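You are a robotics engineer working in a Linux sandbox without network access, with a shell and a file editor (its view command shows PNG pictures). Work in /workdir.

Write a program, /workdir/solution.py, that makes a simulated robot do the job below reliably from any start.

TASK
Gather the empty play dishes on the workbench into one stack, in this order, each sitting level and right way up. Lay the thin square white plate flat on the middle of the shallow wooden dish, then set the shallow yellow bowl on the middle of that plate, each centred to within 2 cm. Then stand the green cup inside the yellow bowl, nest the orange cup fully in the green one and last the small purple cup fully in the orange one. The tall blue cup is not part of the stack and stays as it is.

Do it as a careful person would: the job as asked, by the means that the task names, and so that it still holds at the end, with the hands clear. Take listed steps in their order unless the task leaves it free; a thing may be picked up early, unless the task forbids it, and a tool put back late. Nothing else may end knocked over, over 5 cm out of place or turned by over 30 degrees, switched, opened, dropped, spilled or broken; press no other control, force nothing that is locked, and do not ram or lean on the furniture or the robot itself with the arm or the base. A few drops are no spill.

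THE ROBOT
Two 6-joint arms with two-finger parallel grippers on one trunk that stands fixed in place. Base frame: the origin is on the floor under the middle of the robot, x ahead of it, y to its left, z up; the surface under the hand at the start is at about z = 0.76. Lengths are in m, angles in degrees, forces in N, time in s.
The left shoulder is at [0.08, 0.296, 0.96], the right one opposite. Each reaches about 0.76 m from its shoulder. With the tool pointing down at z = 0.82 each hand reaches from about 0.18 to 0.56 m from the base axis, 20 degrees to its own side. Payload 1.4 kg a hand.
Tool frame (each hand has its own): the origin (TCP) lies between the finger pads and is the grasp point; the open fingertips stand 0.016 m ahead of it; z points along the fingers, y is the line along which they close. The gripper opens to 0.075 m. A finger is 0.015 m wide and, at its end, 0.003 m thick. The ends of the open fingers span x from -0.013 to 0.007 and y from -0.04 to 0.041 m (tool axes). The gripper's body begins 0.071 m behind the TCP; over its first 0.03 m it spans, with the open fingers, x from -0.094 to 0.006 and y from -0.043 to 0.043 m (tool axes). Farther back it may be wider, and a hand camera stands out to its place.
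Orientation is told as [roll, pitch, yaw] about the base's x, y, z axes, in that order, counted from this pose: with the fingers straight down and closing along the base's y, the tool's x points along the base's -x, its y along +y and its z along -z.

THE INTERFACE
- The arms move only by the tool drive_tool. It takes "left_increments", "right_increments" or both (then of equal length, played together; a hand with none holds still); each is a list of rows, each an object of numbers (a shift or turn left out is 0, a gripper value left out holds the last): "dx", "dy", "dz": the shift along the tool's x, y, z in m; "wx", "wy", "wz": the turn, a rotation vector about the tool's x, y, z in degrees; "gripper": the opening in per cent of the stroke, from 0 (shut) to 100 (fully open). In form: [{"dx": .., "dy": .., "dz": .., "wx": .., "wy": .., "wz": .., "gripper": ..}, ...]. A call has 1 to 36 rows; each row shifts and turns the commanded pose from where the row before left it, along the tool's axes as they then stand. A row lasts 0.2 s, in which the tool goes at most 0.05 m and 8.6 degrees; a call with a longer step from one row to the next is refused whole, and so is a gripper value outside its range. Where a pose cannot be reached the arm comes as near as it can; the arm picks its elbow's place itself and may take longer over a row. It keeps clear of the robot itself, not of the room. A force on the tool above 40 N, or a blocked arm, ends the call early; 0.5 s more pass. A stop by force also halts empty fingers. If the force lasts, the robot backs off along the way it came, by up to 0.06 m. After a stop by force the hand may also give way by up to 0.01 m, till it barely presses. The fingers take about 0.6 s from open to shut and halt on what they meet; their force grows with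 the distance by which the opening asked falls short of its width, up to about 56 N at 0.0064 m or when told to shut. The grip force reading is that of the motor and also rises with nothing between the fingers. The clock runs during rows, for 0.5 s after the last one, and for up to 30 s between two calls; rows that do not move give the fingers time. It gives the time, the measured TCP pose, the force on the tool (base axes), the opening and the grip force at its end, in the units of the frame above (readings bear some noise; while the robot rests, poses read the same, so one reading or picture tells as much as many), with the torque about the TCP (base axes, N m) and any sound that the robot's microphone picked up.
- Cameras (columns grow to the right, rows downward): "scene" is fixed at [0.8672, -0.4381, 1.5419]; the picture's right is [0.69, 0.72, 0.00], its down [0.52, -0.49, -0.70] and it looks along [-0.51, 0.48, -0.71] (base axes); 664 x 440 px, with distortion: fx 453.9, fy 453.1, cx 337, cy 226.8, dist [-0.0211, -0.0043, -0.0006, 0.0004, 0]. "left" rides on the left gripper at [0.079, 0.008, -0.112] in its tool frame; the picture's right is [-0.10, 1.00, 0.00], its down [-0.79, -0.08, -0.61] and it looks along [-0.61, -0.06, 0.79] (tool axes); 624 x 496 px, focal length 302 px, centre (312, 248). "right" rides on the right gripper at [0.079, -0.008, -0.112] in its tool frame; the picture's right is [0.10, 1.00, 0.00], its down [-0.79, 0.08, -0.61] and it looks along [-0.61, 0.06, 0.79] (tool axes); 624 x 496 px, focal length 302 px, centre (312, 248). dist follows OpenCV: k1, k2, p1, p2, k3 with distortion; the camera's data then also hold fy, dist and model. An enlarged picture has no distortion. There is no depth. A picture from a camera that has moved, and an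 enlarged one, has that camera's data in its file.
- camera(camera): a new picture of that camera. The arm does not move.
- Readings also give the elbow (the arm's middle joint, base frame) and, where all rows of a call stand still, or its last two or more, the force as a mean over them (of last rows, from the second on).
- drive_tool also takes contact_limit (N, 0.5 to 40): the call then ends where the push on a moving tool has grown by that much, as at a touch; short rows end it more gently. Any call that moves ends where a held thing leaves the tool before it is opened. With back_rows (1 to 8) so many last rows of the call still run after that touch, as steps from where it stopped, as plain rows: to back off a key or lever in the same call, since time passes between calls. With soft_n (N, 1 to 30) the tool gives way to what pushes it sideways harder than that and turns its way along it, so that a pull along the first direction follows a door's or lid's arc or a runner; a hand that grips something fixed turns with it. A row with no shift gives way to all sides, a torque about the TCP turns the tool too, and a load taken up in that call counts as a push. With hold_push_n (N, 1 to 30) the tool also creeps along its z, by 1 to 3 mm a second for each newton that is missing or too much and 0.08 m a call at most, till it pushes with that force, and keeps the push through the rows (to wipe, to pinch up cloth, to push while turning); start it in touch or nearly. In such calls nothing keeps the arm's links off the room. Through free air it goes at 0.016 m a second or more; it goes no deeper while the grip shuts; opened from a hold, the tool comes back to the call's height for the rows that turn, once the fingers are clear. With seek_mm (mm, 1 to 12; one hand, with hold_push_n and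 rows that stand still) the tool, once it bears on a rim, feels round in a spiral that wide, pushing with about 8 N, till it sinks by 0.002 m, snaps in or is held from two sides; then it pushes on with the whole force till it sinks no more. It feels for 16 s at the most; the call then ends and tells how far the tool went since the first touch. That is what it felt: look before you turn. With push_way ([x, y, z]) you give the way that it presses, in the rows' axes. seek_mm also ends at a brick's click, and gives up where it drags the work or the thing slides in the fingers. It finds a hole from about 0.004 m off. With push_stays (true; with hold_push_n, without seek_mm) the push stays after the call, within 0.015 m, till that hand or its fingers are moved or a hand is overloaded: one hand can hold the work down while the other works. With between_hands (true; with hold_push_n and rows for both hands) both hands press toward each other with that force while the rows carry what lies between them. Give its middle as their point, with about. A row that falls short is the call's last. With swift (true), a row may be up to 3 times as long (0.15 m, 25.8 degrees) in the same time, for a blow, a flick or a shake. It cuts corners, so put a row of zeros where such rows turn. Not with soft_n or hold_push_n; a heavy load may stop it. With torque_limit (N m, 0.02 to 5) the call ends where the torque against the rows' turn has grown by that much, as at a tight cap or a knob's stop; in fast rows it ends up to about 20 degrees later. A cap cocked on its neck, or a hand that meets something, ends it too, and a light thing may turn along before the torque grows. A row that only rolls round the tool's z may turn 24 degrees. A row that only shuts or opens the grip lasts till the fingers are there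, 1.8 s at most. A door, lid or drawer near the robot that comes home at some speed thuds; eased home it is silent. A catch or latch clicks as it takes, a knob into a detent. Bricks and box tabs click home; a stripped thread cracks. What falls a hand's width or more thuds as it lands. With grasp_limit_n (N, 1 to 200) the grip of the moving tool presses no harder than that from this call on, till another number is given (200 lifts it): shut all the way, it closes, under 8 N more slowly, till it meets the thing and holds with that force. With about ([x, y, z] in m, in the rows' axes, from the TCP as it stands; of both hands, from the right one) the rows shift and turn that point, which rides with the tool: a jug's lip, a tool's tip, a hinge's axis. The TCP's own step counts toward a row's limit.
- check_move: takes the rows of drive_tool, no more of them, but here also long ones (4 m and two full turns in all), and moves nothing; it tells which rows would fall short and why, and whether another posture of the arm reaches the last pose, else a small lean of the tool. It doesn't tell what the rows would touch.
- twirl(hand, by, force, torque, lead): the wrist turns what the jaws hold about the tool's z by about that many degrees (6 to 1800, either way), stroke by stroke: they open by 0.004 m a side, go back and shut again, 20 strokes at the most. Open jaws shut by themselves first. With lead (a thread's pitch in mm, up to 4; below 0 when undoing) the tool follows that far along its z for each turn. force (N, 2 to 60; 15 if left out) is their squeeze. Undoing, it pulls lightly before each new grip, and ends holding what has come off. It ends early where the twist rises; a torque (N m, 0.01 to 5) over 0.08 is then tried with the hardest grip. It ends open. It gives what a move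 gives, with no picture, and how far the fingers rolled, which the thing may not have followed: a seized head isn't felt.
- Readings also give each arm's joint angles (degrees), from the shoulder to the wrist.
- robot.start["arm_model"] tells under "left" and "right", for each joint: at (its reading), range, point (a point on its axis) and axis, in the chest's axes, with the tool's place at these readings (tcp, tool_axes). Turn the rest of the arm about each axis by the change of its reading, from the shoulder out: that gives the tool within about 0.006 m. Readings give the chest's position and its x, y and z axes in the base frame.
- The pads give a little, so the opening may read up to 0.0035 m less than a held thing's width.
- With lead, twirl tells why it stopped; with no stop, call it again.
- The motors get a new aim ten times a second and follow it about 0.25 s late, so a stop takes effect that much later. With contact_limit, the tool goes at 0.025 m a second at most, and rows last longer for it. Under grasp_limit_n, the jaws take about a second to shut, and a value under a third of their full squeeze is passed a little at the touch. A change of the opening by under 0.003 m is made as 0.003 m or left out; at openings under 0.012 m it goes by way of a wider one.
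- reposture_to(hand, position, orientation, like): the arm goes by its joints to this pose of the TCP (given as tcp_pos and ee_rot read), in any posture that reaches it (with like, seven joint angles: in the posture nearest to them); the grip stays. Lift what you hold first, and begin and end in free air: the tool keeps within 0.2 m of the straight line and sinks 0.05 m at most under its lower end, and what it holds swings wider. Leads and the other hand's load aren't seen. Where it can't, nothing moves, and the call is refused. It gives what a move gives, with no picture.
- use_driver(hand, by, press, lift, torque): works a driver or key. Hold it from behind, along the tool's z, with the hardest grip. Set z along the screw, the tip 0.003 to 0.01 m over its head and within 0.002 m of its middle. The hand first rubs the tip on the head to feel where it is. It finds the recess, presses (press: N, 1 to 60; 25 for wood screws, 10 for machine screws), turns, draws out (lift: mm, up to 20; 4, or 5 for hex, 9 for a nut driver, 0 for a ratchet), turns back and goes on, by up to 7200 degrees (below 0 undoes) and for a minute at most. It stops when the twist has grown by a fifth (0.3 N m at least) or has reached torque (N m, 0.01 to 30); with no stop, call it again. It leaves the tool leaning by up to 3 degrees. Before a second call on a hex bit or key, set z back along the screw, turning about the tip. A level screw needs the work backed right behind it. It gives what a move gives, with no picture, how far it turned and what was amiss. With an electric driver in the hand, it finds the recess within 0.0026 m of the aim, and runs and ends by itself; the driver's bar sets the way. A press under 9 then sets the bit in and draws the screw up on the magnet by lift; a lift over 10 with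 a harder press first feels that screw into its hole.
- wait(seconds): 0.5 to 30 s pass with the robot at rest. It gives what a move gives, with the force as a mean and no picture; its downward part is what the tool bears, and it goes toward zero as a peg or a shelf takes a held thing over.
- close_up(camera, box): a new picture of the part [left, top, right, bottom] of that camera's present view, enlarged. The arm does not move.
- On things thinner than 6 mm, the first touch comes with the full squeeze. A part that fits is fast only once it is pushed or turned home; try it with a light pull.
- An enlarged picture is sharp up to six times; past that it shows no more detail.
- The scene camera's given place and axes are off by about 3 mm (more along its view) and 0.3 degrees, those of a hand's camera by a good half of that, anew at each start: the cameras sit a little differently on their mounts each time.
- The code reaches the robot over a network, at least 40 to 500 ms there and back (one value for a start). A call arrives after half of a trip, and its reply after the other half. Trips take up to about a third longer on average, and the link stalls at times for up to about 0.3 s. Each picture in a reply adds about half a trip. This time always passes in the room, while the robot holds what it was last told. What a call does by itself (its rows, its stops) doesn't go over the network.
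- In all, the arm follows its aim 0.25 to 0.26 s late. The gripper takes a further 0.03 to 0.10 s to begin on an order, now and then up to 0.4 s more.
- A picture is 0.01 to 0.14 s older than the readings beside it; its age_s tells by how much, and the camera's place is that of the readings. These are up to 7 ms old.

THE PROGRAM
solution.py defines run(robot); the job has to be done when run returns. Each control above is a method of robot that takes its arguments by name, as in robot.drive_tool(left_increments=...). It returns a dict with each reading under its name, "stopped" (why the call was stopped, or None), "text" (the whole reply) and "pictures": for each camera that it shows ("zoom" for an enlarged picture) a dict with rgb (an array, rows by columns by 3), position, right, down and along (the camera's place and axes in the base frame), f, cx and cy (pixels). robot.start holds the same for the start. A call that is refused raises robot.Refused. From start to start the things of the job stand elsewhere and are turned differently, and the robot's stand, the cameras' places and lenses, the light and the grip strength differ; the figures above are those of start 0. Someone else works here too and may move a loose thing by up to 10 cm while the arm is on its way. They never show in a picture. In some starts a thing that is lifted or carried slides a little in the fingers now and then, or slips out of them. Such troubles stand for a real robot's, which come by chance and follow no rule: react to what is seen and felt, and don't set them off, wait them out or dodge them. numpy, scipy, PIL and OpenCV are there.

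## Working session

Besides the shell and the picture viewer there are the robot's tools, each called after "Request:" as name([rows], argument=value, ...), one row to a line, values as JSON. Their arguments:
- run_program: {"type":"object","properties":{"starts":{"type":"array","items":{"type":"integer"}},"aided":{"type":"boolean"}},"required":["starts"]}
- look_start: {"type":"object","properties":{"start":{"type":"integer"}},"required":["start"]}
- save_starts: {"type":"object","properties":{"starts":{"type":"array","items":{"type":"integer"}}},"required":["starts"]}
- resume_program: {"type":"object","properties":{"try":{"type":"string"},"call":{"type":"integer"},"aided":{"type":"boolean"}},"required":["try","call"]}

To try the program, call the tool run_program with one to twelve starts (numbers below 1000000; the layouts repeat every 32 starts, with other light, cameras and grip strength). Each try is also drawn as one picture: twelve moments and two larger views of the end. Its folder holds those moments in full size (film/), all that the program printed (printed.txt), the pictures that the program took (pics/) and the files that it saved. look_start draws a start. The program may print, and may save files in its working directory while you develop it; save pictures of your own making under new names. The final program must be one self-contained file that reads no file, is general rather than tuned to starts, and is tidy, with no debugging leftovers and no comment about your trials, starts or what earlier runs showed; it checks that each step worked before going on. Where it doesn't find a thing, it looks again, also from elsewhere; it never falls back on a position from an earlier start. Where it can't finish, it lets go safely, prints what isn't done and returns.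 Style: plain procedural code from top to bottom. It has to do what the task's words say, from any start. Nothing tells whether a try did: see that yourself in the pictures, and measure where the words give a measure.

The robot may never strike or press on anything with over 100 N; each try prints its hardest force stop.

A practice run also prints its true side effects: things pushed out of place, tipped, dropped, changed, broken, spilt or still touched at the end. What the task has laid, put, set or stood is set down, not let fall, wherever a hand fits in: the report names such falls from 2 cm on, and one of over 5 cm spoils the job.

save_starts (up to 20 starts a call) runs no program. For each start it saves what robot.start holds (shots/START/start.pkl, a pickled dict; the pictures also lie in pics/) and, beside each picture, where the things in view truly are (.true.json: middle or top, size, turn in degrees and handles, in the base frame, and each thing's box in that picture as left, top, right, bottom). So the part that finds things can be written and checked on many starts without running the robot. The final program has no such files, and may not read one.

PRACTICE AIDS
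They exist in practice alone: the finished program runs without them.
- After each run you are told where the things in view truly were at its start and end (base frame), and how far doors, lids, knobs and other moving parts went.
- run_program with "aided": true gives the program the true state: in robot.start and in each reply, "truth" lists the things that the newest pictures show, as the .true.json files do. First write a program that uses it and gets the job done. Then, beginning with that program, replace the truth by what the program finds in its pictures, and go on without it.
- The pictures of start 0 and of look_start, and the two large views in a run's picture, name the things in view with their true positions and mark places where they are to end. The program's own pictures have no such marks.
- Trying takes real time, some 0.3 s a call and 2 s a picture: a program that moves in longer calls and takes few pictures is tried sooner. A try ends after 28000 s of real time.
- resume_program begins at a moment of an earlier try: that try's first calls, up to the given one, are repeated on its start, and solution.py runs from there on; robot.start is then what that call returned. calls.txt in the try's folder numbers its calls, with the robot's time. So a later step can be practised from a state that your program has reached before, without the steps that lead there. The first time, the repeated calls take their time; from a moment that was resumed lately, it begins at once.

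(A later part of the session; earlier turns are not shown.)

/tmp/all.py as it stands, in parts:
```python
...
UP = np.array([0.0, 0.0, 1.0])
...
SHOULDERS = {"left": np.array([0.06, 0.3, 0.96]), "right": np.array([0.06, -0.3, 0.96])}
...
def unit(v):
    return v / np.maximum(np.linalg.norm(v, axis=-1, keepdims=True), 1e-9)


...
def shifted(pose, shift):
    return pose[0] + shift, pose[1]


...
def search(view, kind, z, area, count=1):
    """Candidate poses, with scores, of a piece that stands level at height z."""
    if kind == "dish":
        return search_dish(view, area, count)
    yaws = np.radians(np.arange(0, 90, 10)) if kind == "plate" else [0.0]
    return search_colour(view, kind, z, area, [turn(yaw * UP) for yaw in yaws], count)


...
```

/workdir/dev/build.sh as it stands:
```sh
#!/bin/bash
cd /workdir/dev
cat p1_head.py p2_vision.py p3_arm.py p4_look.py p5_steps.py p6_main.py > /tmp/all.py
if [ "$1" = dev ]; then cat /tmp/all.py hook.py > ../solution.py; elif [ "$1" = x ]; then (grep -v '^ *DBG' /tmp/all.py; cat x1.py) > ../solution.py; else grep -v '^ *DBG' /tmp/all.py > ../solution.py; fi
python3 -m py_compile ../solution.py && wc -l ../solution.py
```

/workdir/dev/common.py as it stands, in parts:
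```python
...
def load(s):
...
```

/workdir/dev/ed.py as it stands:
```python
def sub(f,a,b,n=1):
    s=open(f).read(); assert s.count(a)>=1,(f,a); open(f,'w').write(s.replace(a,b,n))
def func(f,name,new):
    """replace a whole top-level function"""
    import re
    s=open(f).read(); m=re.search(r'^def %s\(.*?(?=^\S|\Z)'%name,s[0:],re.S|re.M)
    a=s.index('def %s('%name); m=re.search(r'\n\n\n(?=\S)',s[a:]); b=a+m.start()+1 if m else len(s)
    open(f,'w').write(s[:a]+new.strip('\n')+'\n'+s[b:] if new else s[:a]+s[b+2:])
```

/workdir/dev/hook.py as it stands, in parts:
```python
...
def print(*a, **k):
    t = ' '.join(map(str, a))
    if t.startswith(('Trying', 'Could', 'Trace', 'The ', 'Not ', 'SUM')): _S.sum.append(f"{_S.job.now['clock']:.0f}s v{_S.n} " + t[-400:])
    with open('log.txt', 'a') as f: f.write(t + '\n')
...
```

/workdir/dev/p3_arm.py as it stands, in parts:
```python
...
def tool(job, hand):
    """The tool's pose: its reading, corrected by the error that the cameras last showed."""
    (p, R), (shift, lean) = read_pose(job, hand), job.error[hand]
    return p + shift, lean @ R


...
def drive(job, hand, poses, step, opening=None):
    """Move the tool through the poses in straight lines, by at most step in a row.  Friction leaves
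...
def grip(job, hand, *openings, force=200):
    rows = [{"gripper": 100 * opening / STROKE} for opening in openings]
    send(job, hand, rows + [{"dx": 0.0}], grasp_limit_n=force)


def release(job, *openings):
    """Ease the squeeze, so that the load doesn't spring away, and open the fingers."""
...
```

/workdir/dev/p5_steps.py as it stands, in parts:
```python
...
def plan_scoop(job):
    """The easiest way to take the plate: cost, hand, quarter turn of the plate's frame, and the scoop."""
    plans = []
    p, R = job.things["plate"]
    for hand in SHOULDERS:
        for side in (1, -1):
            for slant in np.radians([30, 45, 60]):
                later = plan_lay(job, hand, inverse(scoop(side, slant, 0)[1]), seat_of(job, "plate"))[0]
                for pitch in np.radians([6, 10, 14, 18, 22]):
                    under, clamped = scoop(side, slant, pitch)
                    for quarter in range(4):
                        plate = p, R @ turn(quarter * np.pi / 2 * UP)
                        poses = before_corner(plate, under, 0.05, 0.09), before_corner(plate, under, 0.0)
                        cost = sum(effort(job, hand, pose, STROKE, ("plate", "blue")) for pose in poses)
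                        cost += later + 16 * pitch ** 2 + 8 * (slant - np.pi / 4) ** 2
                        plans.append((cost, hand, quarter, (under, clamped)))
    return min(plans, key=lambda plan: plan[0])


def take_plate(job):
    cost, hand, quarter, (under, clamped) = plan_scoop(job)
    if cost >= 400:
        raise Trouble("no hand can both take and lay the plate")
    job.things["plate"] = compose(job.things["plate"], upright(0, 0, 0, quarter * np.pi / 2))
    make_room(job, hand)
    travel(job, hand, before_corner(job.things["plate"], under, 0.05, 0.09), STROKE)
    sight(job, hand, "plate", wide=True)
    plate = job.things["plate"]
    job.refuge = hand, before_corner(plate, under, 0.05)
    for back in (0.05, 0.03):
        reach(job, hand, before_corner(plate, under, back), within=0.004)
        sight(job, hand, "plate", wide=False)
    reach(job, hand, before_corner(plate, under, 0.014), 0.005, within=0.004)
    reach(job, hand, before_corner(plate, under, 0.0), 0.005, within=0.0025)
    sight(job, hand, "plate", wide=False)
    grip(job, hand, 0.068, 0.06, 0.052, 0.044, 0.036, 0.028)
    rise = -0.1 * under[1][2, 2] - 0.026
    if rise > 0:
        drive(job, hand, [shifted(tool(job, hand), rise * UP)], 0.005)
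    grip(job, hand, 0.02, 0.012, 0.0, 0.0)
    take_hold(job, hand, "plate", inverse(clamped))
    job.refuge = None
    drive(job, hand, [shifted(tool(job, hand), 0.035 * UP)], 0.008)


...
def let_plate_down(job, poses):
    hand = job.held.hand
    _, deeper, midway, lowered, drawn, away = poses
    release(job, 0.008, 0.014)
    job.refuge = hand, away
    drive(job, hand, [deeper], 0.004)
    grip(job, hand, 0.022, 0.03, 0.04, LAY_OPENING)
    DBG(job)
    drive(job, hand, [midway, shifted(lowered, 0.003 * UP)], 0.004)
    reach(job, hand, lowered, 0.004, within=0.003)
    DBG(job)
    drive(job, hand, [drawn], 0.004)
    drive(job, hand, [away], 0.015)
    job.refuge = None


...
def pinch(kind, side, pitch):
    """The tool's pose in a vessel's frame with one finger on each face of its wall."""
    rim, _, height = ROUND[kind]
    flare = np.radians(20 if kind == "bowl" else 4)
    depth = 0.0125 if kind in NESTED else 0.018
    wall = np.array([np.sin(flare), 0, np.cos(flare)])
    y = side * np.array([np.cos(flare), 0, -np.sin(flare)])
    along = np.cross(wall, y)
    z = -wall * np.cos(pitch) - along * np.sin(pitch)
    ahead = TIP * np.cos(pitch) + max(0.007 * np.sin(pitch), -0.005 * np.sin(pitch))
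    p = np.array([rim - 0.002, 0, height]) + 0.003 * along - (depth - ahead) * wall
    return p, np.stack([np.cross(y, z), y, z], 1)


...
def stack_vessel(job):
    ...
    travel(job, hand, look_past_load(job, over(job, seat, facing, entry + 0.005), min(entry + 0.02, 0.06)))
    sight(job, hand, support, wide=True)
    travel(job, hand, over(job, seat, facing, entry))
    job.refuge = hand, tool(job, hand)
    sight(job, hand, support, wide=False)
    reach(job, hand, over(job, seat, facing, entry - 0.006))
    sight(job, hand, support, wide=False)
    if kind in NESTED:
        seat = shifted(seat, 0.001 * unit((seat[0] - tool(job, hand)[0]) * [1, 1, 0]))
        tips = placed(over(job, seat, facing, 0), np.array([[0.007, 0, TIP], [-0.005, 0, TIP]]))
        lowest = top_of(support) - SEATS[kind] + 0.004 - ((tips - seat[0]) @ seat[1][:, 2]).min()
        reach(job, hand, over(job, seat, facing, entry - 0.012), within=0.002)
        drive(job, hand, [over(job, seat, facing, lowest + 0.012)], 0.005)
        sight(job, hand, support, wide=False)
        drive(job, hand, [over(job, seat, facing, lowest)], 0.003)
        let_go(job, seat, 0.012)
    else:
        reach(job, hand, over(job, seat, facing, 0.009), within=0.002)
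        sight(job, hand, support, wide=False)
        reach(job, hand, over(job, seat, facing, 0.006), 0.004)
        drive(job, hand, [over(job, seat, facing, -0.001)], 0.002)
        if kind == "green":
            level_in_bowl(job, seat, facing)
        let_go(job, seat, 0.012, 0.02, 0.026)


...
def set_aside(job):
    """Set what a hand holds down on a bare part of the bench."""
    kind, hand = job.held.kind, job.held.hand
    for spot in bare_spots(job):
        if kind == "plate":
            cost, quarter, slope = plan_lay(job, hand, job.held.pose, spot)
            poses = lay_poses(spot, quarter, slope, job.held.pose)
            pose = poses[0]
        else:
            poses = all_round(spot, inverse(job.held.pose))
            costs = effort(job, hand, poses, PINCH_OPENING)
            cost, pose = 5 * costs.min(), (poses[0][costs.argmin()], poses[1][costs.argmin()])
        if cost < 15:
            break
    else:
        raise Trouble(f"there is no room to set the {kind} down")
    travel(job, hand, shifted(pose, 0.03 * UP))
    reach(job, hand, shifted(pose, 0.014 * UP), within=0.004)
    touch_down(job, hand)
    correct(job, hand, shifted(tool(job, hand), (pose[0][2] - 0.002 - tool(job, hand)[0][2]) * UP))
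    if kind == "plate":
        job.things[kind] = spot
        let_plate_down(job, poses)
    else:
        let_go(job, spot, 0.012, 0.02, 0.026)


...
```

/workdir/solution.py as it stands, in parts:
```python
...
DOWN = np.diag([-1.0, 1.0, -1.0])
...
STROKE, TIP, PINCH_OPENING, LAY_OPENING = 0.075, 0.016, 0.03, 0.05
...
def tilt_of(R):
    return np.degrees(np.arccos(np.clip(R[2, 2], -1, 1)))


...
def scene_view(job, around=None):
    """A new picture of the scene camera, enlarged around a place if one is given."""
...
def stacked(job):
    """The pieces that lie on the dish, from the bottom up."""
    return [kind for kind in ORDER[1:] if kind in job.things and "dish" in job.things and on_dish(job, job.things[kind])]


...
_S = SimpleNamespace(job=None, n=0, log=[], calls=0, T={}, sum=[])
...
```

View /tmp/a.png

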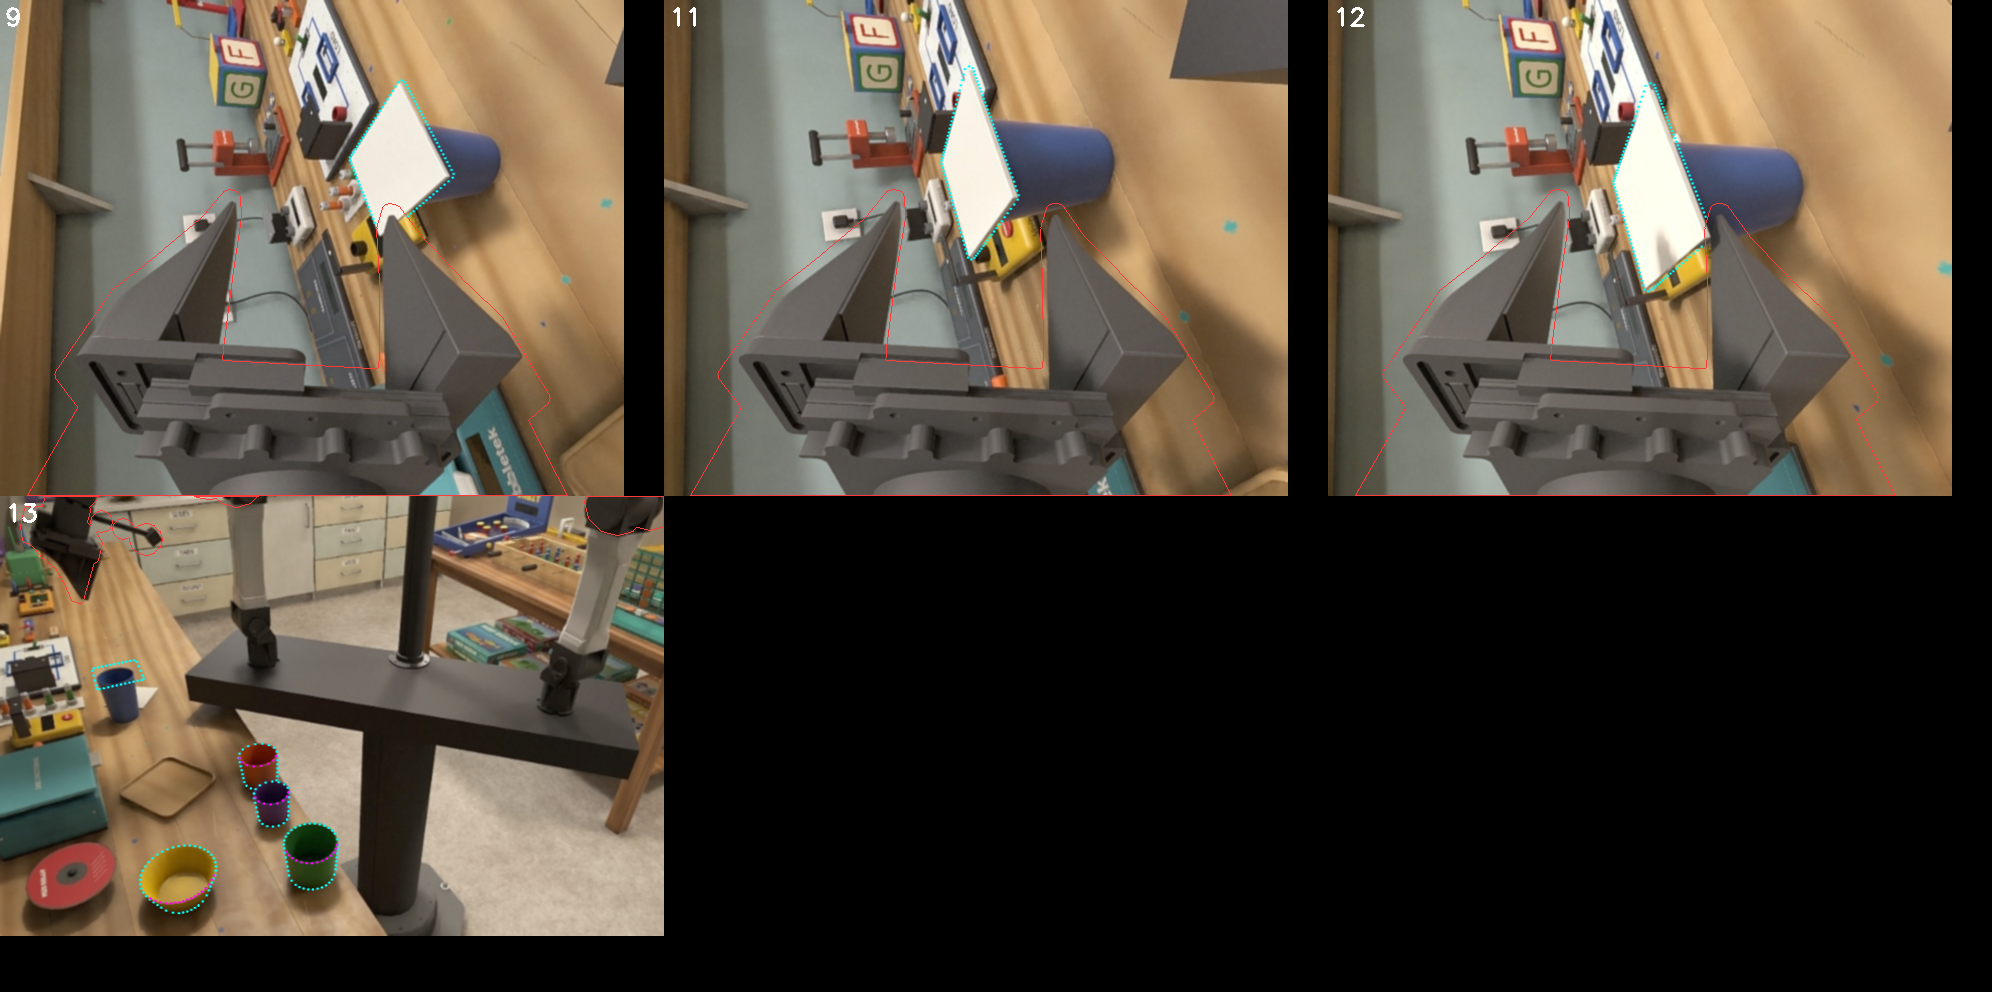

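```bash
cd /workdir/dev; cat > x1.py <<'E'

N = {'art tile':'p','plastic cup':'b'}
def run(robot):
    job = SimpleNamespace(robot=robot, now=dict(robot.start), things={}, box=None, held=None, refuge=None)
    job.error = {hand: (np.zeros(3), np.eye(3)) for hand in SHOULDERS}
    job.lead = {hand: np.zeros(6) for hand in SHOULDERS}
    h='right'
    def T(tag):
        r = robot.close_up(camera='scene', box=[0,0,664,440]); q=job.now
        print(tag, q[h+'_opening'], [(N[t['name']], *(np.array(t['centre'])*1000).round().astype(int).tolist(), t['tilt'], t['yaw']) for t in r['truth'] if t['name'] in N], np.round((np.array(q[h+'_tcp_pos']))*1000,1), q[h+'_contact_force'])
        robot.camera(camera=h)
    T('start')
    for o in (0.02,0.012,0.006,0.0):
        grip(job,h,o); T(o)
    drive(job,h,[shifted(tool(job,h),0.02*UP)],0.008); T('up')
E
./build.sh x
```

```text
1355 ../solution.py
```

Request:
resume_program(try="022_start14", call=21, aided=true)

```text
start 14: the program ran to its end; ended at 39 s after 17 calls; force stops 0; side effects: tile tipped; picture: runs/023_start14/film.png
truly, at the start (base frame, m): art tile middle [0.212, -0.566, 0.862], turned 45.0 degrees; coin dish middle [0.395, -0.344, 0.766], turned 77.0 degrees; bubble trough middle [0.585, -0.199, 0.781], turned -36.0 degrees; big nesting cup middle [0.492, -0.035, 0.79], turned -26.0 degrees; bubble cup top [0.585, -0.199, 0.764], turned -36.0 degrees; middle nesting cup middle [0.318, -0.198, 0.788], turned 3.0 degrees; nest cup top [0.492, -0.035, 0.764], turned -26.0 degrees; small nesting cup middle [0.401, -0.136, 0.786], turned -73.0 degrees; nest cup top [0.318, -0.198, 0.764], turned 3.0 degrees; plastic cup middle [0.212, -0.566, 0.81], turned 45.0 degrees; cell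 tester test button middle [0.29, -0.643, 0.789], slid to -0.0 (shut 0.0, open 0.003); rechargeable cell middle [0.214, -0.701, 0.791], turned -135.0 degrees; cell tester contact flap middle [0.347, -0.7, 0.84], turned to -0.0 degrees (shut 0.0, open 115.0); rechargeable cell middle [0.243, -0.731, 0.791], turned -135.0 degrees; cell tester middle [0.318, -0.672, 0.798], turned -135.0 degrees; rechargeable cell middle [0.273, -0.761, 0.791], turned -135.0 degrees
truly, at the end (base frame, m): art tile middle [0.167, -0.595, 0.802], turned 36.0 degrees; coin dish middle [0.395, -0.344, 0.766], turned 77.0 degrees; bubble trough middle [0.585, -0.199, 0.781], turned -36.0 degrees; big nesting cup middle [0.492, -0.035, 0.79], turned -26.0 degrees; bubble cup top [0.585, -0.199, 0.764], turned -36.0 degrees; middle nesting cup middle [0.318, -0.198, 0.788], turned 3.0 degrees; nest cup top [0.492, -0.035, 0.764], turned -26.0 degrees; small nesting cup middle [0.401, -0.136, 0.786], turned -73.0 degrees; nest cup top [0.318, -0.198, 0.764], turned 3.0 degrees; plastic cup middle [0.213, -0.564, 0.81], turned 44.0 degrees; cell tester test button middle [0.29, -0.643, 0.789], slid to -0.0 (shut 0.0, open 0.003); rechargeable cell middle [0.214, -0.701, 0.791], turned -135.0 degrees; cell tester middle [0.318, -0.672, 0.798], turned -135.0 degrees; cell tester contact flap middle [0.347, -0.7, 0.84], turned to -0.0 degrees (shut 0.0, open 115.0); rechargeable cell middle [0.243, -0.731, 0.791], turned -135.0 degrees; disc polisher crank middle [0.442, -0.562, 0.822], turned to 0.0 degrees (shut 0.0, open 360.0)
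truly, parts that move: cell tester test button slides from 0 (shut) to 3 (open) mm: -0 at the start, -0 to -0 on the way, -0 at the end; cell tester contact flap turns from 0 (shut) to 115 (open) degrees: -0 at the start, -0 to -0 on the way, -0 at the end; disc polisher crank turns from 0 (shut) to 360 (open) degrees: 0 at the start, 0 to 0 on the way, 0 at the end; disc polisher lid turns from 0 (shut) to 100 (open) degrees: -0 at the start, -0 to -0 on the way, -0 at the end
start 0.0281 [('p', 211, -575, 870, 16, 45.0), ('b', 212, -566, 810, 0, 45.0)] [ 206.7 -520.9  901.9] [-0.8, 0.0, -1.7]
0.02 0.02 [('p', 211, -578, 870, 18, 45.0), ('b', 212, -566, 810, 0, 45.0)] [ 207.1 -520.9  902.4] [0.9, 0.4, -2.0]
0.012 0.012 [('p', 210, -579, 871, 21, 45.0), ('b', 212, -566, 810, 0, 45.0)] [ 206.8 -520.8  902.1] [0.5, 0.4, -2.5]
0.006 0.0062 [('p', 167, -593, 808, 72, 54.0), ('b', 212, -565, 810, 0, 44.0)] [ 207.2 -520.7  902.5] [-0.2, 0.7, -0.3]
0.0 0.0 [('p', 167, -595, 802, 67, 36.0), ('b', 213, -564, 810, 0, 44.0)] [ 207.1 -520.8  902.5] [1.3, -0.1, -1.3]
up 0.0 [('p', 167, -595, 802, 67, 36.0), ('b', 213, -564, 810, 0, 44.0)] [ 207.7 -521.   925.5] [-0.7, 0.1, -1.6]
```

```bash
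cd /workdir/dev; cat > t18.py <<'E'
import sys,pickle,glob,re
exec(open('show.py').read().split("if __name__")[0])
np.set_printoptions(precision=1,suppress=True,linewidth=200)
def vec(s): return np.array(list(map(float,s.split())))
for run in sorted(glob.glob(f'/workdir/runs/{sys.argv[1]}_*')):
    L=open(run+'/log.txt').read().split('\n'); log=pickle.load(open(run+'/fits.pkl','rb'))
    idx=[i for i,l in enumerate(L) if 'stack_vessel:let_go' in l and 'stack_vessel:let_go' not in L[i-1]]
    prev=None
    for i in idx:
        kind=[re.search(r'check_hold (\w+)',l).group(1) for l in L[:i] if 'check_hold' in l][-1]
        if kind=='bowl': continue
        nv=[int(l.split()[0][1:]) for l in L[i:] if ' measure ' in l and 'green' in l][0]
        g=max([e for e in log if e['n']==nv and e['kind']=='green'],key=lambda e:e['result'][1]); p,R=g['result'][0]
        rows=[l for l in L[i-8:i+3] if re.match(r' *\d+\.\d ',l)][-4:]
        at=[vec(re.search(r'at \[(.*?)\]',l).group(1)) for l in rows]; F=[vec(re.search(r'F \[(.*?)\]',l).group(1)) for l in rows]
        out=unit((at[0]/1000-p)*[1,1,0]); B=np.array([out,np.cross(UP,out),UP])
        t=np.degrees(B@R[:,2])[:2]
        print(run[-7:],kind[:2],'lean out/along',t,'true',g['T']['green']['tilt'],'move',B@(at[-2]-at[-3]),'F',B@F[-3],B@F[-2], re.search(r'q \[(.*?)\]',rows[0]).group(1))
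E
python3 t18.py 022
```

```text
start11 gr lean out/along [1.1 0.1] true 1 move [ 0.  -0.1 -0.1] F [ 3.4 -0.7  1.7] [ 1.2 -0.7  2. ]  -9  38  89  50  -1 -90
start11 or lean out/along [4.4 2.9] true 5 move [ 0.6  0.3 -1.5] F [-0.1 -0.9  0.7] [ 0.4 -1.  -0.5]  -8  37  84  56  -3 -88
start11 pu lean out/along [4.7 2.7] true 5 move [ 0.3 -0.1 -1. ] F [-0.1  0.8  1.5] [ 2.6 -1.4  0.4] -10  33  91  48   1 -90
start12 gr lean out/along [ 1.  -3.8] true 4 move [ 0.1  0.2 -1.5] F [ 3.4 -3.7  2. ] [ 2.8 -2.6  1.4] -28  47  80   9 -21  24
start12 or lean out/along [ 0.8 -6.1] true 6 move [ 0.1 -0.   0. ] F [ 1.2 -1.   1.1] [ 1.7 -3.   0.6] -29  47  73  20 -15  20
start12 pu lean out/along [ 0.6 -6.3] true 6 move [ 0.   0.1 -0.1] F [ 4.7 -4.7  1.4] [ 2.3 -2.9  0.5] -27  42  86   2 -19  13
start13 gr lean out/along [ 1.1 -3.9] true 4 move [ 0.1 -0.2 -0.7] F [-0.6  0.   2.1] [-0.6 -0.8  1.2]  17  42  96  -8 -11  15
start13 gr lean out/along [1.5 1. ] true 2 move [ 0.1  0.1 -0.2] F [-1.2  0.4  1.9] [-0.7 -0.6  3.2]  16  45  83  13  25 -28
start13 or lean out/along [2.6 0.2] true 2 move [ 0.3  0.6 -0.5] F [-1.2 -0.   1.3] [1.2 4.4 1.7]  19  48  69  29  13 -22
start13 pu lean out/along [ 2.9 -0.1] true 2 move [-0.1  0.1 -0.4] F [1.1 2.5 1.1] [0.7 1.4 1.1]  18  42  85   9  12 -14
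start15 gr lean out/along [-0.5  1.1] true 1 move [-0.2 -0.3 -2.2] F [-0.3  0.7  1. ] [-1.1 -1.3  0.5] -35  43  84  21  12 -20
start15 or lean out/along [ 4.3 -1.5] true 4 move [ 0.   0.  -0.1] F [ 0.8 -1.   2.1] [ 0.2 -0.8  1.4]   40   44   74   56  -11 -100
start15 pu lean out/along [-4.6  1.4] true 4 move [-0.1  0.  -0.1] F [-0.7 -0.9  0.7] [-0.9  2.   0.1] -33  44  77  26  -7  14
start16 gr lean out/along [ 2.1 -6.1] true 7 move [0.4 0.1 0. ] F [ 1.  -1.   1.8] [ 0.6 -1.   2.1] -44  46  82  11 -17  21
start16 gr lean out/along [-4.2 -2. ] true 6 move [-0.1  0.5 -0.3] F [ 0.9 -0.3  0.6] [ 1.8 -0.1  1.1]  31  39  84  54   0 -78
start16 gr lean out/along [ 2.5 -1.4] true 2 move [ 1.1 -0.5 -3.8] F [ 0.7 -1.   2.3] [ 1.7 -2.8  0.9] 21 32 98 26 -6 17
start16 or lean out/along [ 2.6 -0.5] true 3 move [ 0.1  0.4 -0.1] F [1.1 1.3 1.1] [ 2.  -0.8  0.2]  30  32  92  48   2 -90
start16 pu lean out/along [ 3.5 -0.4] true 4 move [ 0.1  0.  -0.1] F [0.6 0.3 1.1] [1.5 0.3 0.8]  29  33  90  49   3 -85
start29 gr lean out/along [ 3.3 -2.5] true 3 move [-0.8 -0.2  0.7] F [ 2.5 -3.9  1.8] [-0.2 -0.4  0. ] -30  64  54  12 -17  19
start29 gr lean out/along [ 4.3 -0.4] true 4 move [ 1.4  2.3 -5.8] F [-1.8 -2.   1.9] [ 4.5  5.7 -0.2]  27  58  61  14   8 -13
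start29 gr lean out/along [0.9 1.3] true 2 move [-0.5 -0.2  0.5] F [ 1.4 -4.   1.4] [-0.4  0.   0.5]  24  57  66   8 -16  17
start29 or lean out/along [-4.7 -0.5] true 4 move [0.4 0.1 0.1] F [1.7 3.6 1.2] [-0.1 -0.6 -0.5] 25 58 59 14 10 -6
start29 pu lean out/along [-4.5 -2.6] true 4 move [ 0.7  0.5 -1.2] F [-0.8 -6.3 -2.4] [0.6 1.6 0.2] 23 54 68  5 14 -6
start30 gr lean out/along [ 1. -1.] true 2 move [0.2 0.1 0. ] F [ 0.1 -0.   1.5] [ 0.3 -1.4  1.8] -38  54  73  -1 -17  10
start30 or lean out/along [-0.3 -1. ] true 2 move [-0.5  1.3  0.4] F [ 0.8 -0.4  1.1] [-1.6  1.1  1.3]  21  40  84  20 -14  24
start30 pu lean out/along [-1.1 -1.1] true 2 move [ 0.1 -0.   0. ] F [-0.3 -2.4  1.1] [-0.6 -1.3  1.2] 19 36 95  3  2  0
```

```bash
cd /workdir/dev; for s in 11 15 29 12 16; do echo -n "$s: "; python3 - <<E
import re
L=open('/workdir/runs/022_start$s/log.txt').read().split('\n'); C=[l.split() for l in open('/workdir/runs/022_start$s/calls.txt')]
for i,l in enumerate(L):
    if 'stack_vessel:let_go' in l and 'stack_vessel:let_go' not in L[i-1]:
        kind=[re.search(r'check_hold (\w+)',x).group(1) for x in L[:i] if 'check_hold' in x][-1]
        t=float(l.split()[0]); c=[int(c[0]) for c in C if abs(float(c[1])-t)<0.11][0]
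        print(kind[:2],l.split()[2],c-1,end='; ')
print()
E
done
cat > x1.py <<'E'

N = {'big nesting cup':'g','middle nesting cup':'o'}
def run(robot):
    job = SimpleNamespace(robot=robot, now=dict(robot.start), things={}, box=None, held=None, refuge=None)
    job.error = {hand: (np.zeros(3), np.eye(3)) for hand in SHOULDERS}
    job.lead = {hand: np.zeros(6) for hand in SHOULDERS}
    h=min(SHOULDERS,key=lambda h:job.now[h+'_tcp_pos'][2])
    def T(tag):
        r = robot.close_up(camera='scene', box=[0,0,664,440]); q=job.now
        print(tag, q[h+'_opening'], [(N[t['name']], *(np.array(t['centre'])*1000).round().astype(int).tolist(), t['tilt']) for t in r['truth'] if t['name'] in N], np.round((np.array(q[h+'_tcp_pos']))*1000,1), q[h+'_contact_force'])
    T('start')
    grip(job,h,0.03); T('open')
E
./build.sh x
```

```text
11: bo l 78; gr l 108; or l 136; pu l 168; 
15: bo l 75; gr l 108; or r 144; pu l 202; 
29: bo l 82; gr l 109; gr r 146; gr r 187; or r 221; pu r 253; 
12: bo l 79; gr l 114; or l 145; pu l 184; 
16: bo r 71; gr l 103; gr r 135; gr r 162; or r 193; pu r 220; 
1352 ../solution.py
```

Request:
resume_program(try="022_start11", call=136, aided=true)

```text
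start 11: the program ran to its end; ended at 227 s after 3 calls; force stops 0; side effects: none; picture: runs/024_start11/film.png
truly, at the start (base frame, m): art tile middle [0.55, -0.25, 0.862], turned 90.0 degrees; coin dish middle [0.506, 0.174, 0.766], turned -94.0 degrees; bubble trough middle [0.549, 0.31, 0.781], turned -177.0 degrees; big nesting cup middle [0.409, 0.329, 0.79], turned -169.0 degrees; bubble cup top [0.549, 0.31, 0.764], turned -177.0 degrees; middle nesting cup middle [0.372, 0.087, 0.788], turned 46.0 degrees; nest cup top [0.409, 0.329, 0.764], turned -169.0 degrees; small nesting cup middle [0.376, 0.229, 0.786], turned 152.0 degrees; nest cup top [0.372, 0.087, 0.764], turned 46.0 degrees; plastic cup middle [0.55, -0.25, 0.81], turned 90.0 degrees; rechargeable cell middle [0.647, -0.345, 0.791], turned -90.0 degrees; game disc middle [0.69, 0.249, 0.791], turned -90.0 degrees; disc stand middle [0.69, 0.249, 0.778], turned 90.0 degrees; cell tester test button middle [0.66, -0.25, 0.789], slid to -0.0 (shut 0.0, open 0.003); rechargeable cell middle [0.689, -0.345, 0.791], turned -90.0 degrees; circuit board contact flap middle [0.71, -0.452, 0.83], turned to -0.0 degrees (shut 0.0, open 115.0)
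truly, at the end (base frame, m): art tile middle [0.508, 0.184, 0.766], turned 170.0 degrees; coin dish middle [0.506, 0.174, 0.766], turned -94.0 degrees; bubble trough middle [0.512, 0.184, 0.789], turned 151.0 degrees; big nesting cup middle [0.511, 0.184, 0.807], turned -108.0 degrees; bubble cup top [0.512, 0.184, 0.772], turned 151.0 degrees; middle nesting cup middle [0.511, 0.182, 0.809], turned 147.0 degrees; nest cup top [0.512, 0.184, 0.781], turned -108.0 degrees; small nesting cup middle [0.376, 0.229, 0.786], turned 152.0 degrees; nest cup top [0.511, 0.183, 0.785], turned 147.0 degrees; game disc middle [0.69, 0.249, 0.791], turned -90.0 degrees; disc stand middle [0.69, 0.249, 0.778], turned 90.0 degrees; disc polisher lid middle [0.706, 0.069, 0.849], turned to -0.0 degrees (shut 0.0, open 100.0); disc polisher middle [0.71, 0.069, 0.801], turned -90.0 degrees; orange bench drawer middle [0.549, 0.26, 0.584], slid to 0.0 (shut 0.0, open 0.4); disc polisher crank middle [0.71, -0.032, 0.822], turned to 0.0 degrees (shut 0.0, open 360.0); plastic cup middle [0.55, -0.25, 0.81], turned 90.0 degrees
truly, parts that move: cell tester test button slides from 0 (shut) to 3 (open) mm: -0 at the start, -0 to -0 on the way, -0 at the end; circuit board contact flap turns from 0 (shut) to 115 (open) degrees: -0 at the start, -0 to -0 on the way, -0 at the end; disc polisher lid turns from 0 (shut) to 100 (open) degrees: -0 at the start, -0 to -0 on the way, -0 at the end; disc polisher crank turns from 0 (shut) to 360 (open) degrees: 0 at the start, 0 to 0 on the way, 0 at the end; counting coin bank reset button slides from 0 (shut) to 3 (open) mm: -0 at the start, -0 to -0 on the way, -0 at the end; cell tester contact flap turns from 0 (shut) to 115 (open) degrees: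 -0 at the start, -0 to -0 on the way, -0 at the end; orange bench drawer slides from 0 (shut) to 400 (open) mm: 0 at the start, 0 to 0 on the way, 0 at the end; toy safe door turns from 0 (shut) to 110 (open) degrees: 0 at the start, 0 to 0 on the way, 0 at the end
start 0.0043 [('g', 512, 184, 807, 1), ('o', 512, 184, 827, 2)] [481.4 186.4 859. ] [1.1, -0.3, 1.2]
open 0.0304 [('g', 511, 184, 807, 2), ('o', 511, 182, 809, 2)] [481.9 186.4 858.9] [0.1, -0.3, 1.6]
```

Request:
resume_program(try="022_start15", call=144, aided=true)

```text
start 15: the program ran to its end; ended at 278 s after 3 calls; force stops 0; side effects: none; picture: runs/025_start15/film.png
truly, at the start (base frame, m): art tile middle [0.5, -0.2, 0.862], turned 90.0 degrees; coin dish middle [0.478, -0.019, 0.766], turned 156.0 degrees; bubble trough middle [0.483, 0.21, 0.781], turned 75.0 degrees; big nesting cup middle [0.352, 0.474, 0.79], turned 108.0 degrees; bubble cup top [0.483, 0.21, 0.764], turned 75.0 degrees; middle nesting cup middle [0.325, 0.038, 0.788], turned -92.0 degrees; nest cup top [0.352, 0.474, 0.764], turned 108.0 degrees; small nesting cup middle [0.346, 0.269, 0.786], turned 90.0 degrees; nest cup top [0.325, 0.038, 0.764], turned -92.0 degrees; plastic cup middle [0.5, -0.2, 0.81], turned 90.0 degrees; rechargeable cell middle [0.597, -0.295, 0.791], turned -90.0 degrees; circuit board contact flap middle [0.66, -0.402, 0.83], turned to -0.0 degrees (shut 0.0, open 115.0); game disc middle [0.64, 0.243, 0.791], turned -90.0 degrees; rechargeable cell middle [0.639, -0.295, 0.791], turned -90.0 degrees; disc stand middle [0.64, 0.243, 0.778], turned 90.0 degrees; cell tester test button middle [0.61, -0.2, 0.789], slid to -0.0 (shut 0.0, open 0.003)
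truly, at the end (base frame, m): art tile middle [0.486, -0.025, 0.766], turned 59.0 degrees; coin dish middle [0.478, -0.019, 0.766], turned 156.0 degrees; bubble trough middle [0.492, -0.028, 0.789], turned 112.0 degrees; big nesting cup middle [0.492, -0.028, 0.807], turned 134.0 degrees; bubble cup top [0.492, -0.028, 0.772], turned 112.0 degrees; middle nesting cup middle [0.49, -0.027, 0.809], turned -94.0 degrees; nest cup top [0.492, -0.028, 0.781], turned 134.0 degrees; small nesting cup middle [0.346, 0.269, 0.786], turned 90.0 degrees; nest cup top [0.491, -0.028, 0.785], turned -94.0 degrees; plastic cup middle [0.5, -0.2, 0.81], turned 90.0 degrees; disc polisher crank middle [0.66, -0.038, 0.822], turned to 0.0 degrees (shut 0.0, open 360.0); cell tester test button middle [0.61, -0.2, 0.789], slid to -0.0 (shut 0.0, open 0.003); disc polisher lid middle [0.656, 0.063, 0.849], turned to -0.0 degrees (shut 0.0, open 100.0); disc polisher middle [0.66, 0.063, 0.801], turned -90.0 degrees; cell tester middle [0.65, -0.2, 0.798], turned -90.0 degrees; cell tester contact flap middle [0.69, -0.2, 0.84], turned to -0.0 degrees (shut 0.0, open 115.0)
truly, parts that move: circuit board contact flap turns from 0 (shut) to 115 (open) degrees: -0 at the start, -0 to -0 on the way, -0 at the end; cell tester test button slides from 0 (shut) to 3 (open) mm: -0 at the start, -0 to -0 on the way, -0 at the end; disc polisher lid turns from 0 (shut) to 100 (open) degrees: -0 at the start, -0 to -0 on the way, -0 at the end; disc polisher crank turns from 0 (shut) to 360 (open) degrees: 0 at the start, 0 to 0 on the way, 0 at the end; cell tester contact flap turns from 0 (shut) to 115 (open) degrees: -0 at the start, -0 to -0 on the way, -0 at the end; orange bench drawer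 slides from 0 (shut) to 400 (open) mm: 0 at the start, 0 to 0 on the way, 0 at the end; toy safe door turns from 0 (shut) to 110 (open) degrees: 0 at the start, 0 to 0 on the way, 0 at the end; yellow bench drawer slides from 0 (shut) to 400 (open) mm: 0 at the start, 0 to 0 on the way, 0 at the end
start 0.005 [('g', 492, -28, 806, 1), ('o', 494, -28, 829, 2)] [477.2 -53.8 861.3] [-0.1, 0.1, 1.7]
open 0.03 [('g', 492, -28, 807, 2), ('o', 490, -27, 809, 2)] [477.1 -53.8 861.1] [-0.5, 0.3, 1.6]
```

Request:
resume_program(try="022_start16", call=103, aided=true)

```text
start 16: the program ran to its end; ended at 194 s after 3 calls; force stops 0; side effects: none; picture: runs/026_start16/film.png
truly, at the start (base frame, m): art tile middle [0.5, -0.25, 0.862], turned 90.0 degrees; coin dish middle [0.468, -0.103, 0.766], turned 60.0 degrees; bubble trough middle [0.454, 0.078, 0.781], turned 168.0 degrees; big nesting cup middle [0.406, 0.249, 0.79], turned 29.0 degrees; bubble cup top [0.454, 0.078, 0.764], turned 168.0 degrees; middle nesting cup middle [0.306, -0.092, 0.788], turned -3.0 degrees; small nesting cup middle [0.325, 0.002, 0.786], turned -175.0 degrees; nest cup top [0.306, -0.092, 0.764], turned -3.0 degrees; plastic cup middle [0.5, -0.25, 0.81], turned 90.0 degrees; rechargeable cell middle [0.597, -0.345, 0.791], turned -90.0 degrees; circuit board contact flap middle [0.66, -0.452, 0.83], turned to -0.0 degrees (shut 0.0, open 115.0); game disc middle [0.64, 0.099, 0.791], turned -90.0 degrees
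truly, at the end (base frame, m): art tile middle [0.475, -0.109, 0.766], turned 52.0 degrees; coin dish middle [0.468, -0.103, 0.766], turned 59.0 degrees; bubble trough middle [0.475, -0.113, 0.789], turned 104.0 degrees; big nesting cup middle [0.474, -0.112, 0.806], turned -84.0 degrees; middle nesting cup middle [0.306, -0.092, 0.788], turned -3.0 degrees; nest cup top [0.476, -0.114, 0.78], turned -84.0 degrees; small nesting cup middle [0.325, 0.002, 0.786], turned -175.0 degrees; plastic cup middle [0.5, -0.25, 0.81], turned 90.0 degrees; cell tester test button middle [0.61, -0.25, 0.789], slid to -0.0 (shut 0.0, open 0.003); disc polisher lid middle [0.656, -0.081, 0.849], turned to -0.0 degrees (shut 0.0, open 100.0); disc polisher middle [0.66, -0.081, 0.801], turned -90.0 degrees; disc polisher crank middle [0.66, -0.181, 0.822], turned to 0.0 degrees (shut 0.0, open 360.0); cell tester middle [0.65, -0.25, 0.798], turned -90.0 degrees; rechargeable cell middle [0.597, -0.345, 0.791], turned -90.0 degrees; cell tester contact flap middle [0.69, -0.249, 0.84], turned to -0.0 degrees (shut 0.0, open 115.0); game disc middle [0.64, 0.099, 0.791], turned -90.0 degrees
truly, parts that move: circuit board contact flap turns from 0 (shut) to 115 (open) degrees: -0 at the start, -0 to -0 on the way, -0 at the end; disc polisher lid turns from 0 (shut) to 100 (open) degrees: -0 at the start, -0 to -0 on the way, -0 at the end; counting coin bank reset button slides from 0 (shut) to 3 (open) mm: -0 at the start, -0 to -0 on the way, -0 at the end; disc polisher crank turns from 0 (shut) to 360 (open) degrees: 0 at the start, 0 to 0 on the way, 0 at the end; toy safe number button slides from 0 (shut) to 3 (open) mm: -0 at the start, -0 to -0 on the way, -0 at the end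; cell tester test button slides from 0 (shut) to 3 (open) mm: -0 at the start, -0 to -0 on the way, -0 at the end; cell tester contact flap turns from 0 (shut) to 115 (open) degrees: -0 at the start, -0 to -0 on the way, -0 at the end; orange bench drawer slides from 0 (shut) to 400 (open) mm: 0 at the start, 0 to 0 on the way, 0 at the end
start 0.0043 [('g', 475, -113, 806, 2), ('o', 306, -92, 788, 0)] [ 441.3 -116.9  832.6] [0.6, -1.6, 2.5]
open 0.0304 [('g', 474, -112, 806, 6), ('o', 306, -92, 788, 0)] [ 441.1 -117.   832.4] [-0.7, 0.4, 2.4]
```

```bash
cd /workdir/dev; cat > e3.py <<'E'
from ed import *
f='p3_arm.py'
func(f,'release','')
f='p5_steps.py'
sub(f,'''    rise = -0.1 * under[1][2, 2] - 0.026
    if rise > 0:
        drive(job, hand, [shifted(tool(job, hand), rise * UP)], 0.005)
    grip(job, hand, 0.02, 0.012, 0.0, 0.0)
''','')
sub(f,'grip(job, hand, 0.068, 0.06, 0.052, 0.044, 0.036, 0.028)','grip(job, hand, 0.068, 0.06, 0.052, 0.044, 0.036, 0.028, 0.02, 0.012, 0.0, 0.0)')
sub(f,'np.radians([6, 10, 14, 18, 22])','np.radians([6, 10, 14, 17])')
sub(f,'later + 16 * pitch ** 2 +','later + 16 * pitch ** 2 + 10 * (pitch > 0.25) +')
sub(f,'''    release(job, 0.008, 0.014)
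''','''    for force in (12, 2):
        grip(job, hand, 0.0, force=force)
    job.held = None
    grip(job, hand, 0.008, 0.014, force=2)
''')
func(f,'let_go','''
def let_go(job, place):
    """Open the fingers at once, so that the vessel has no time to swing in them, and lift the hand."""
    hand = job.held.hand
    job.things[job.held.kind] = place
    job.held = None
    grip(job, hand, PINCH_OPENING)
    drive(job, hand, [shifted(tool(job, hand), 0.04 * UP)], 0.01)
    job.refuge = None
''')
sub(f,'let_go(job, seat, 0.012)','let_go(job, seat)')
sub(f,'let_go(job, seat, 0.012, 0.02, 0.026)','let_go(job, seat)')
sub(f,'let_go(job, spot, 0.012, 0.02, 0.026)','let_go(job, spot)')
sub(f,'''        seat = shifted(seat, 0.001 * unit((seat[0] - tool(job, hand)[0]) * [1, 1, 0]))
''','')
sub(f,'depth = 0.0125 if','depth = 0.012 if')
sub(f,'SEATS[kind] + 0.004 - ((tips','SEATS[kind] + 0.003 - ((tips')
E
python3 e3.py; cat > x1.py <<'E'

MOST_TRIES = 99
_S.k = 0
_level = level_in_bowl
def level_in_bowl(job, seat, facing):
    hand = job.held.hand
    _level(job, seat, facing)
    v = _S.k % 6; _S.k += 1
    if v == 1:
        grip(job, hand, 0.0, force=12); grip(job, hand, 0.0, force=2)
    if v == 2:
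        drive(job, hand, [shifted(tool(job, hand), 0.0015 * UP)], 0.002)
    if v == 3:
        drive(job, hand, [shifted(tool(job, hand), -0.006 * UP)], 0.002)
    if v == 4:
        grip(job, hand, 0.0, force=12); grip(job, hand, 0.0, force=1); grip(job, hand, 0.0075, 0.0075, force=1)
    if v == 5:
        drive(job, hand, [shifted(tool(job, hand), -0.006 * UP)], 0.002)
        drive(job, hand, [shifted(tool(job, hand), 0.0005 * UP)], 0.002)
        grip(job, hand, 0.0, force=12); grip(job, hand, 0.0, force=5)
    scene_view(job, seat[0]); _S.pre = v, _S.T['green']['tilt'], round(1000 * (_S.T['green']['centre'][2] - _S.T['bowl']['centre'][2])), hand[0], round(tilt_of(tool(job, hand)[1] @ DOWN))
_next = next_piece
_S.res = []
def next_piece(job):
    if 'green' in stacked(job):
        if _S.pre: _S.res.append(f"v{_S.pre[0]}{_S.pre[3]}{_S.pre[4]}:{_S.pre[1]}/{_S.pre[2]}>{_S.T['green']['tilt']}"); _S.pre = None
        job.tried['green'][:] = job.tried['green'][-1:]
        if _S.k >= 12:
            _S.sum.append(' '.join(_S.res)); return None
        return 'green'
    return _next(job)
E
./build.sh dev; cat x1.py >> ../solution.py
```

```text
1406 ../solution.py
```

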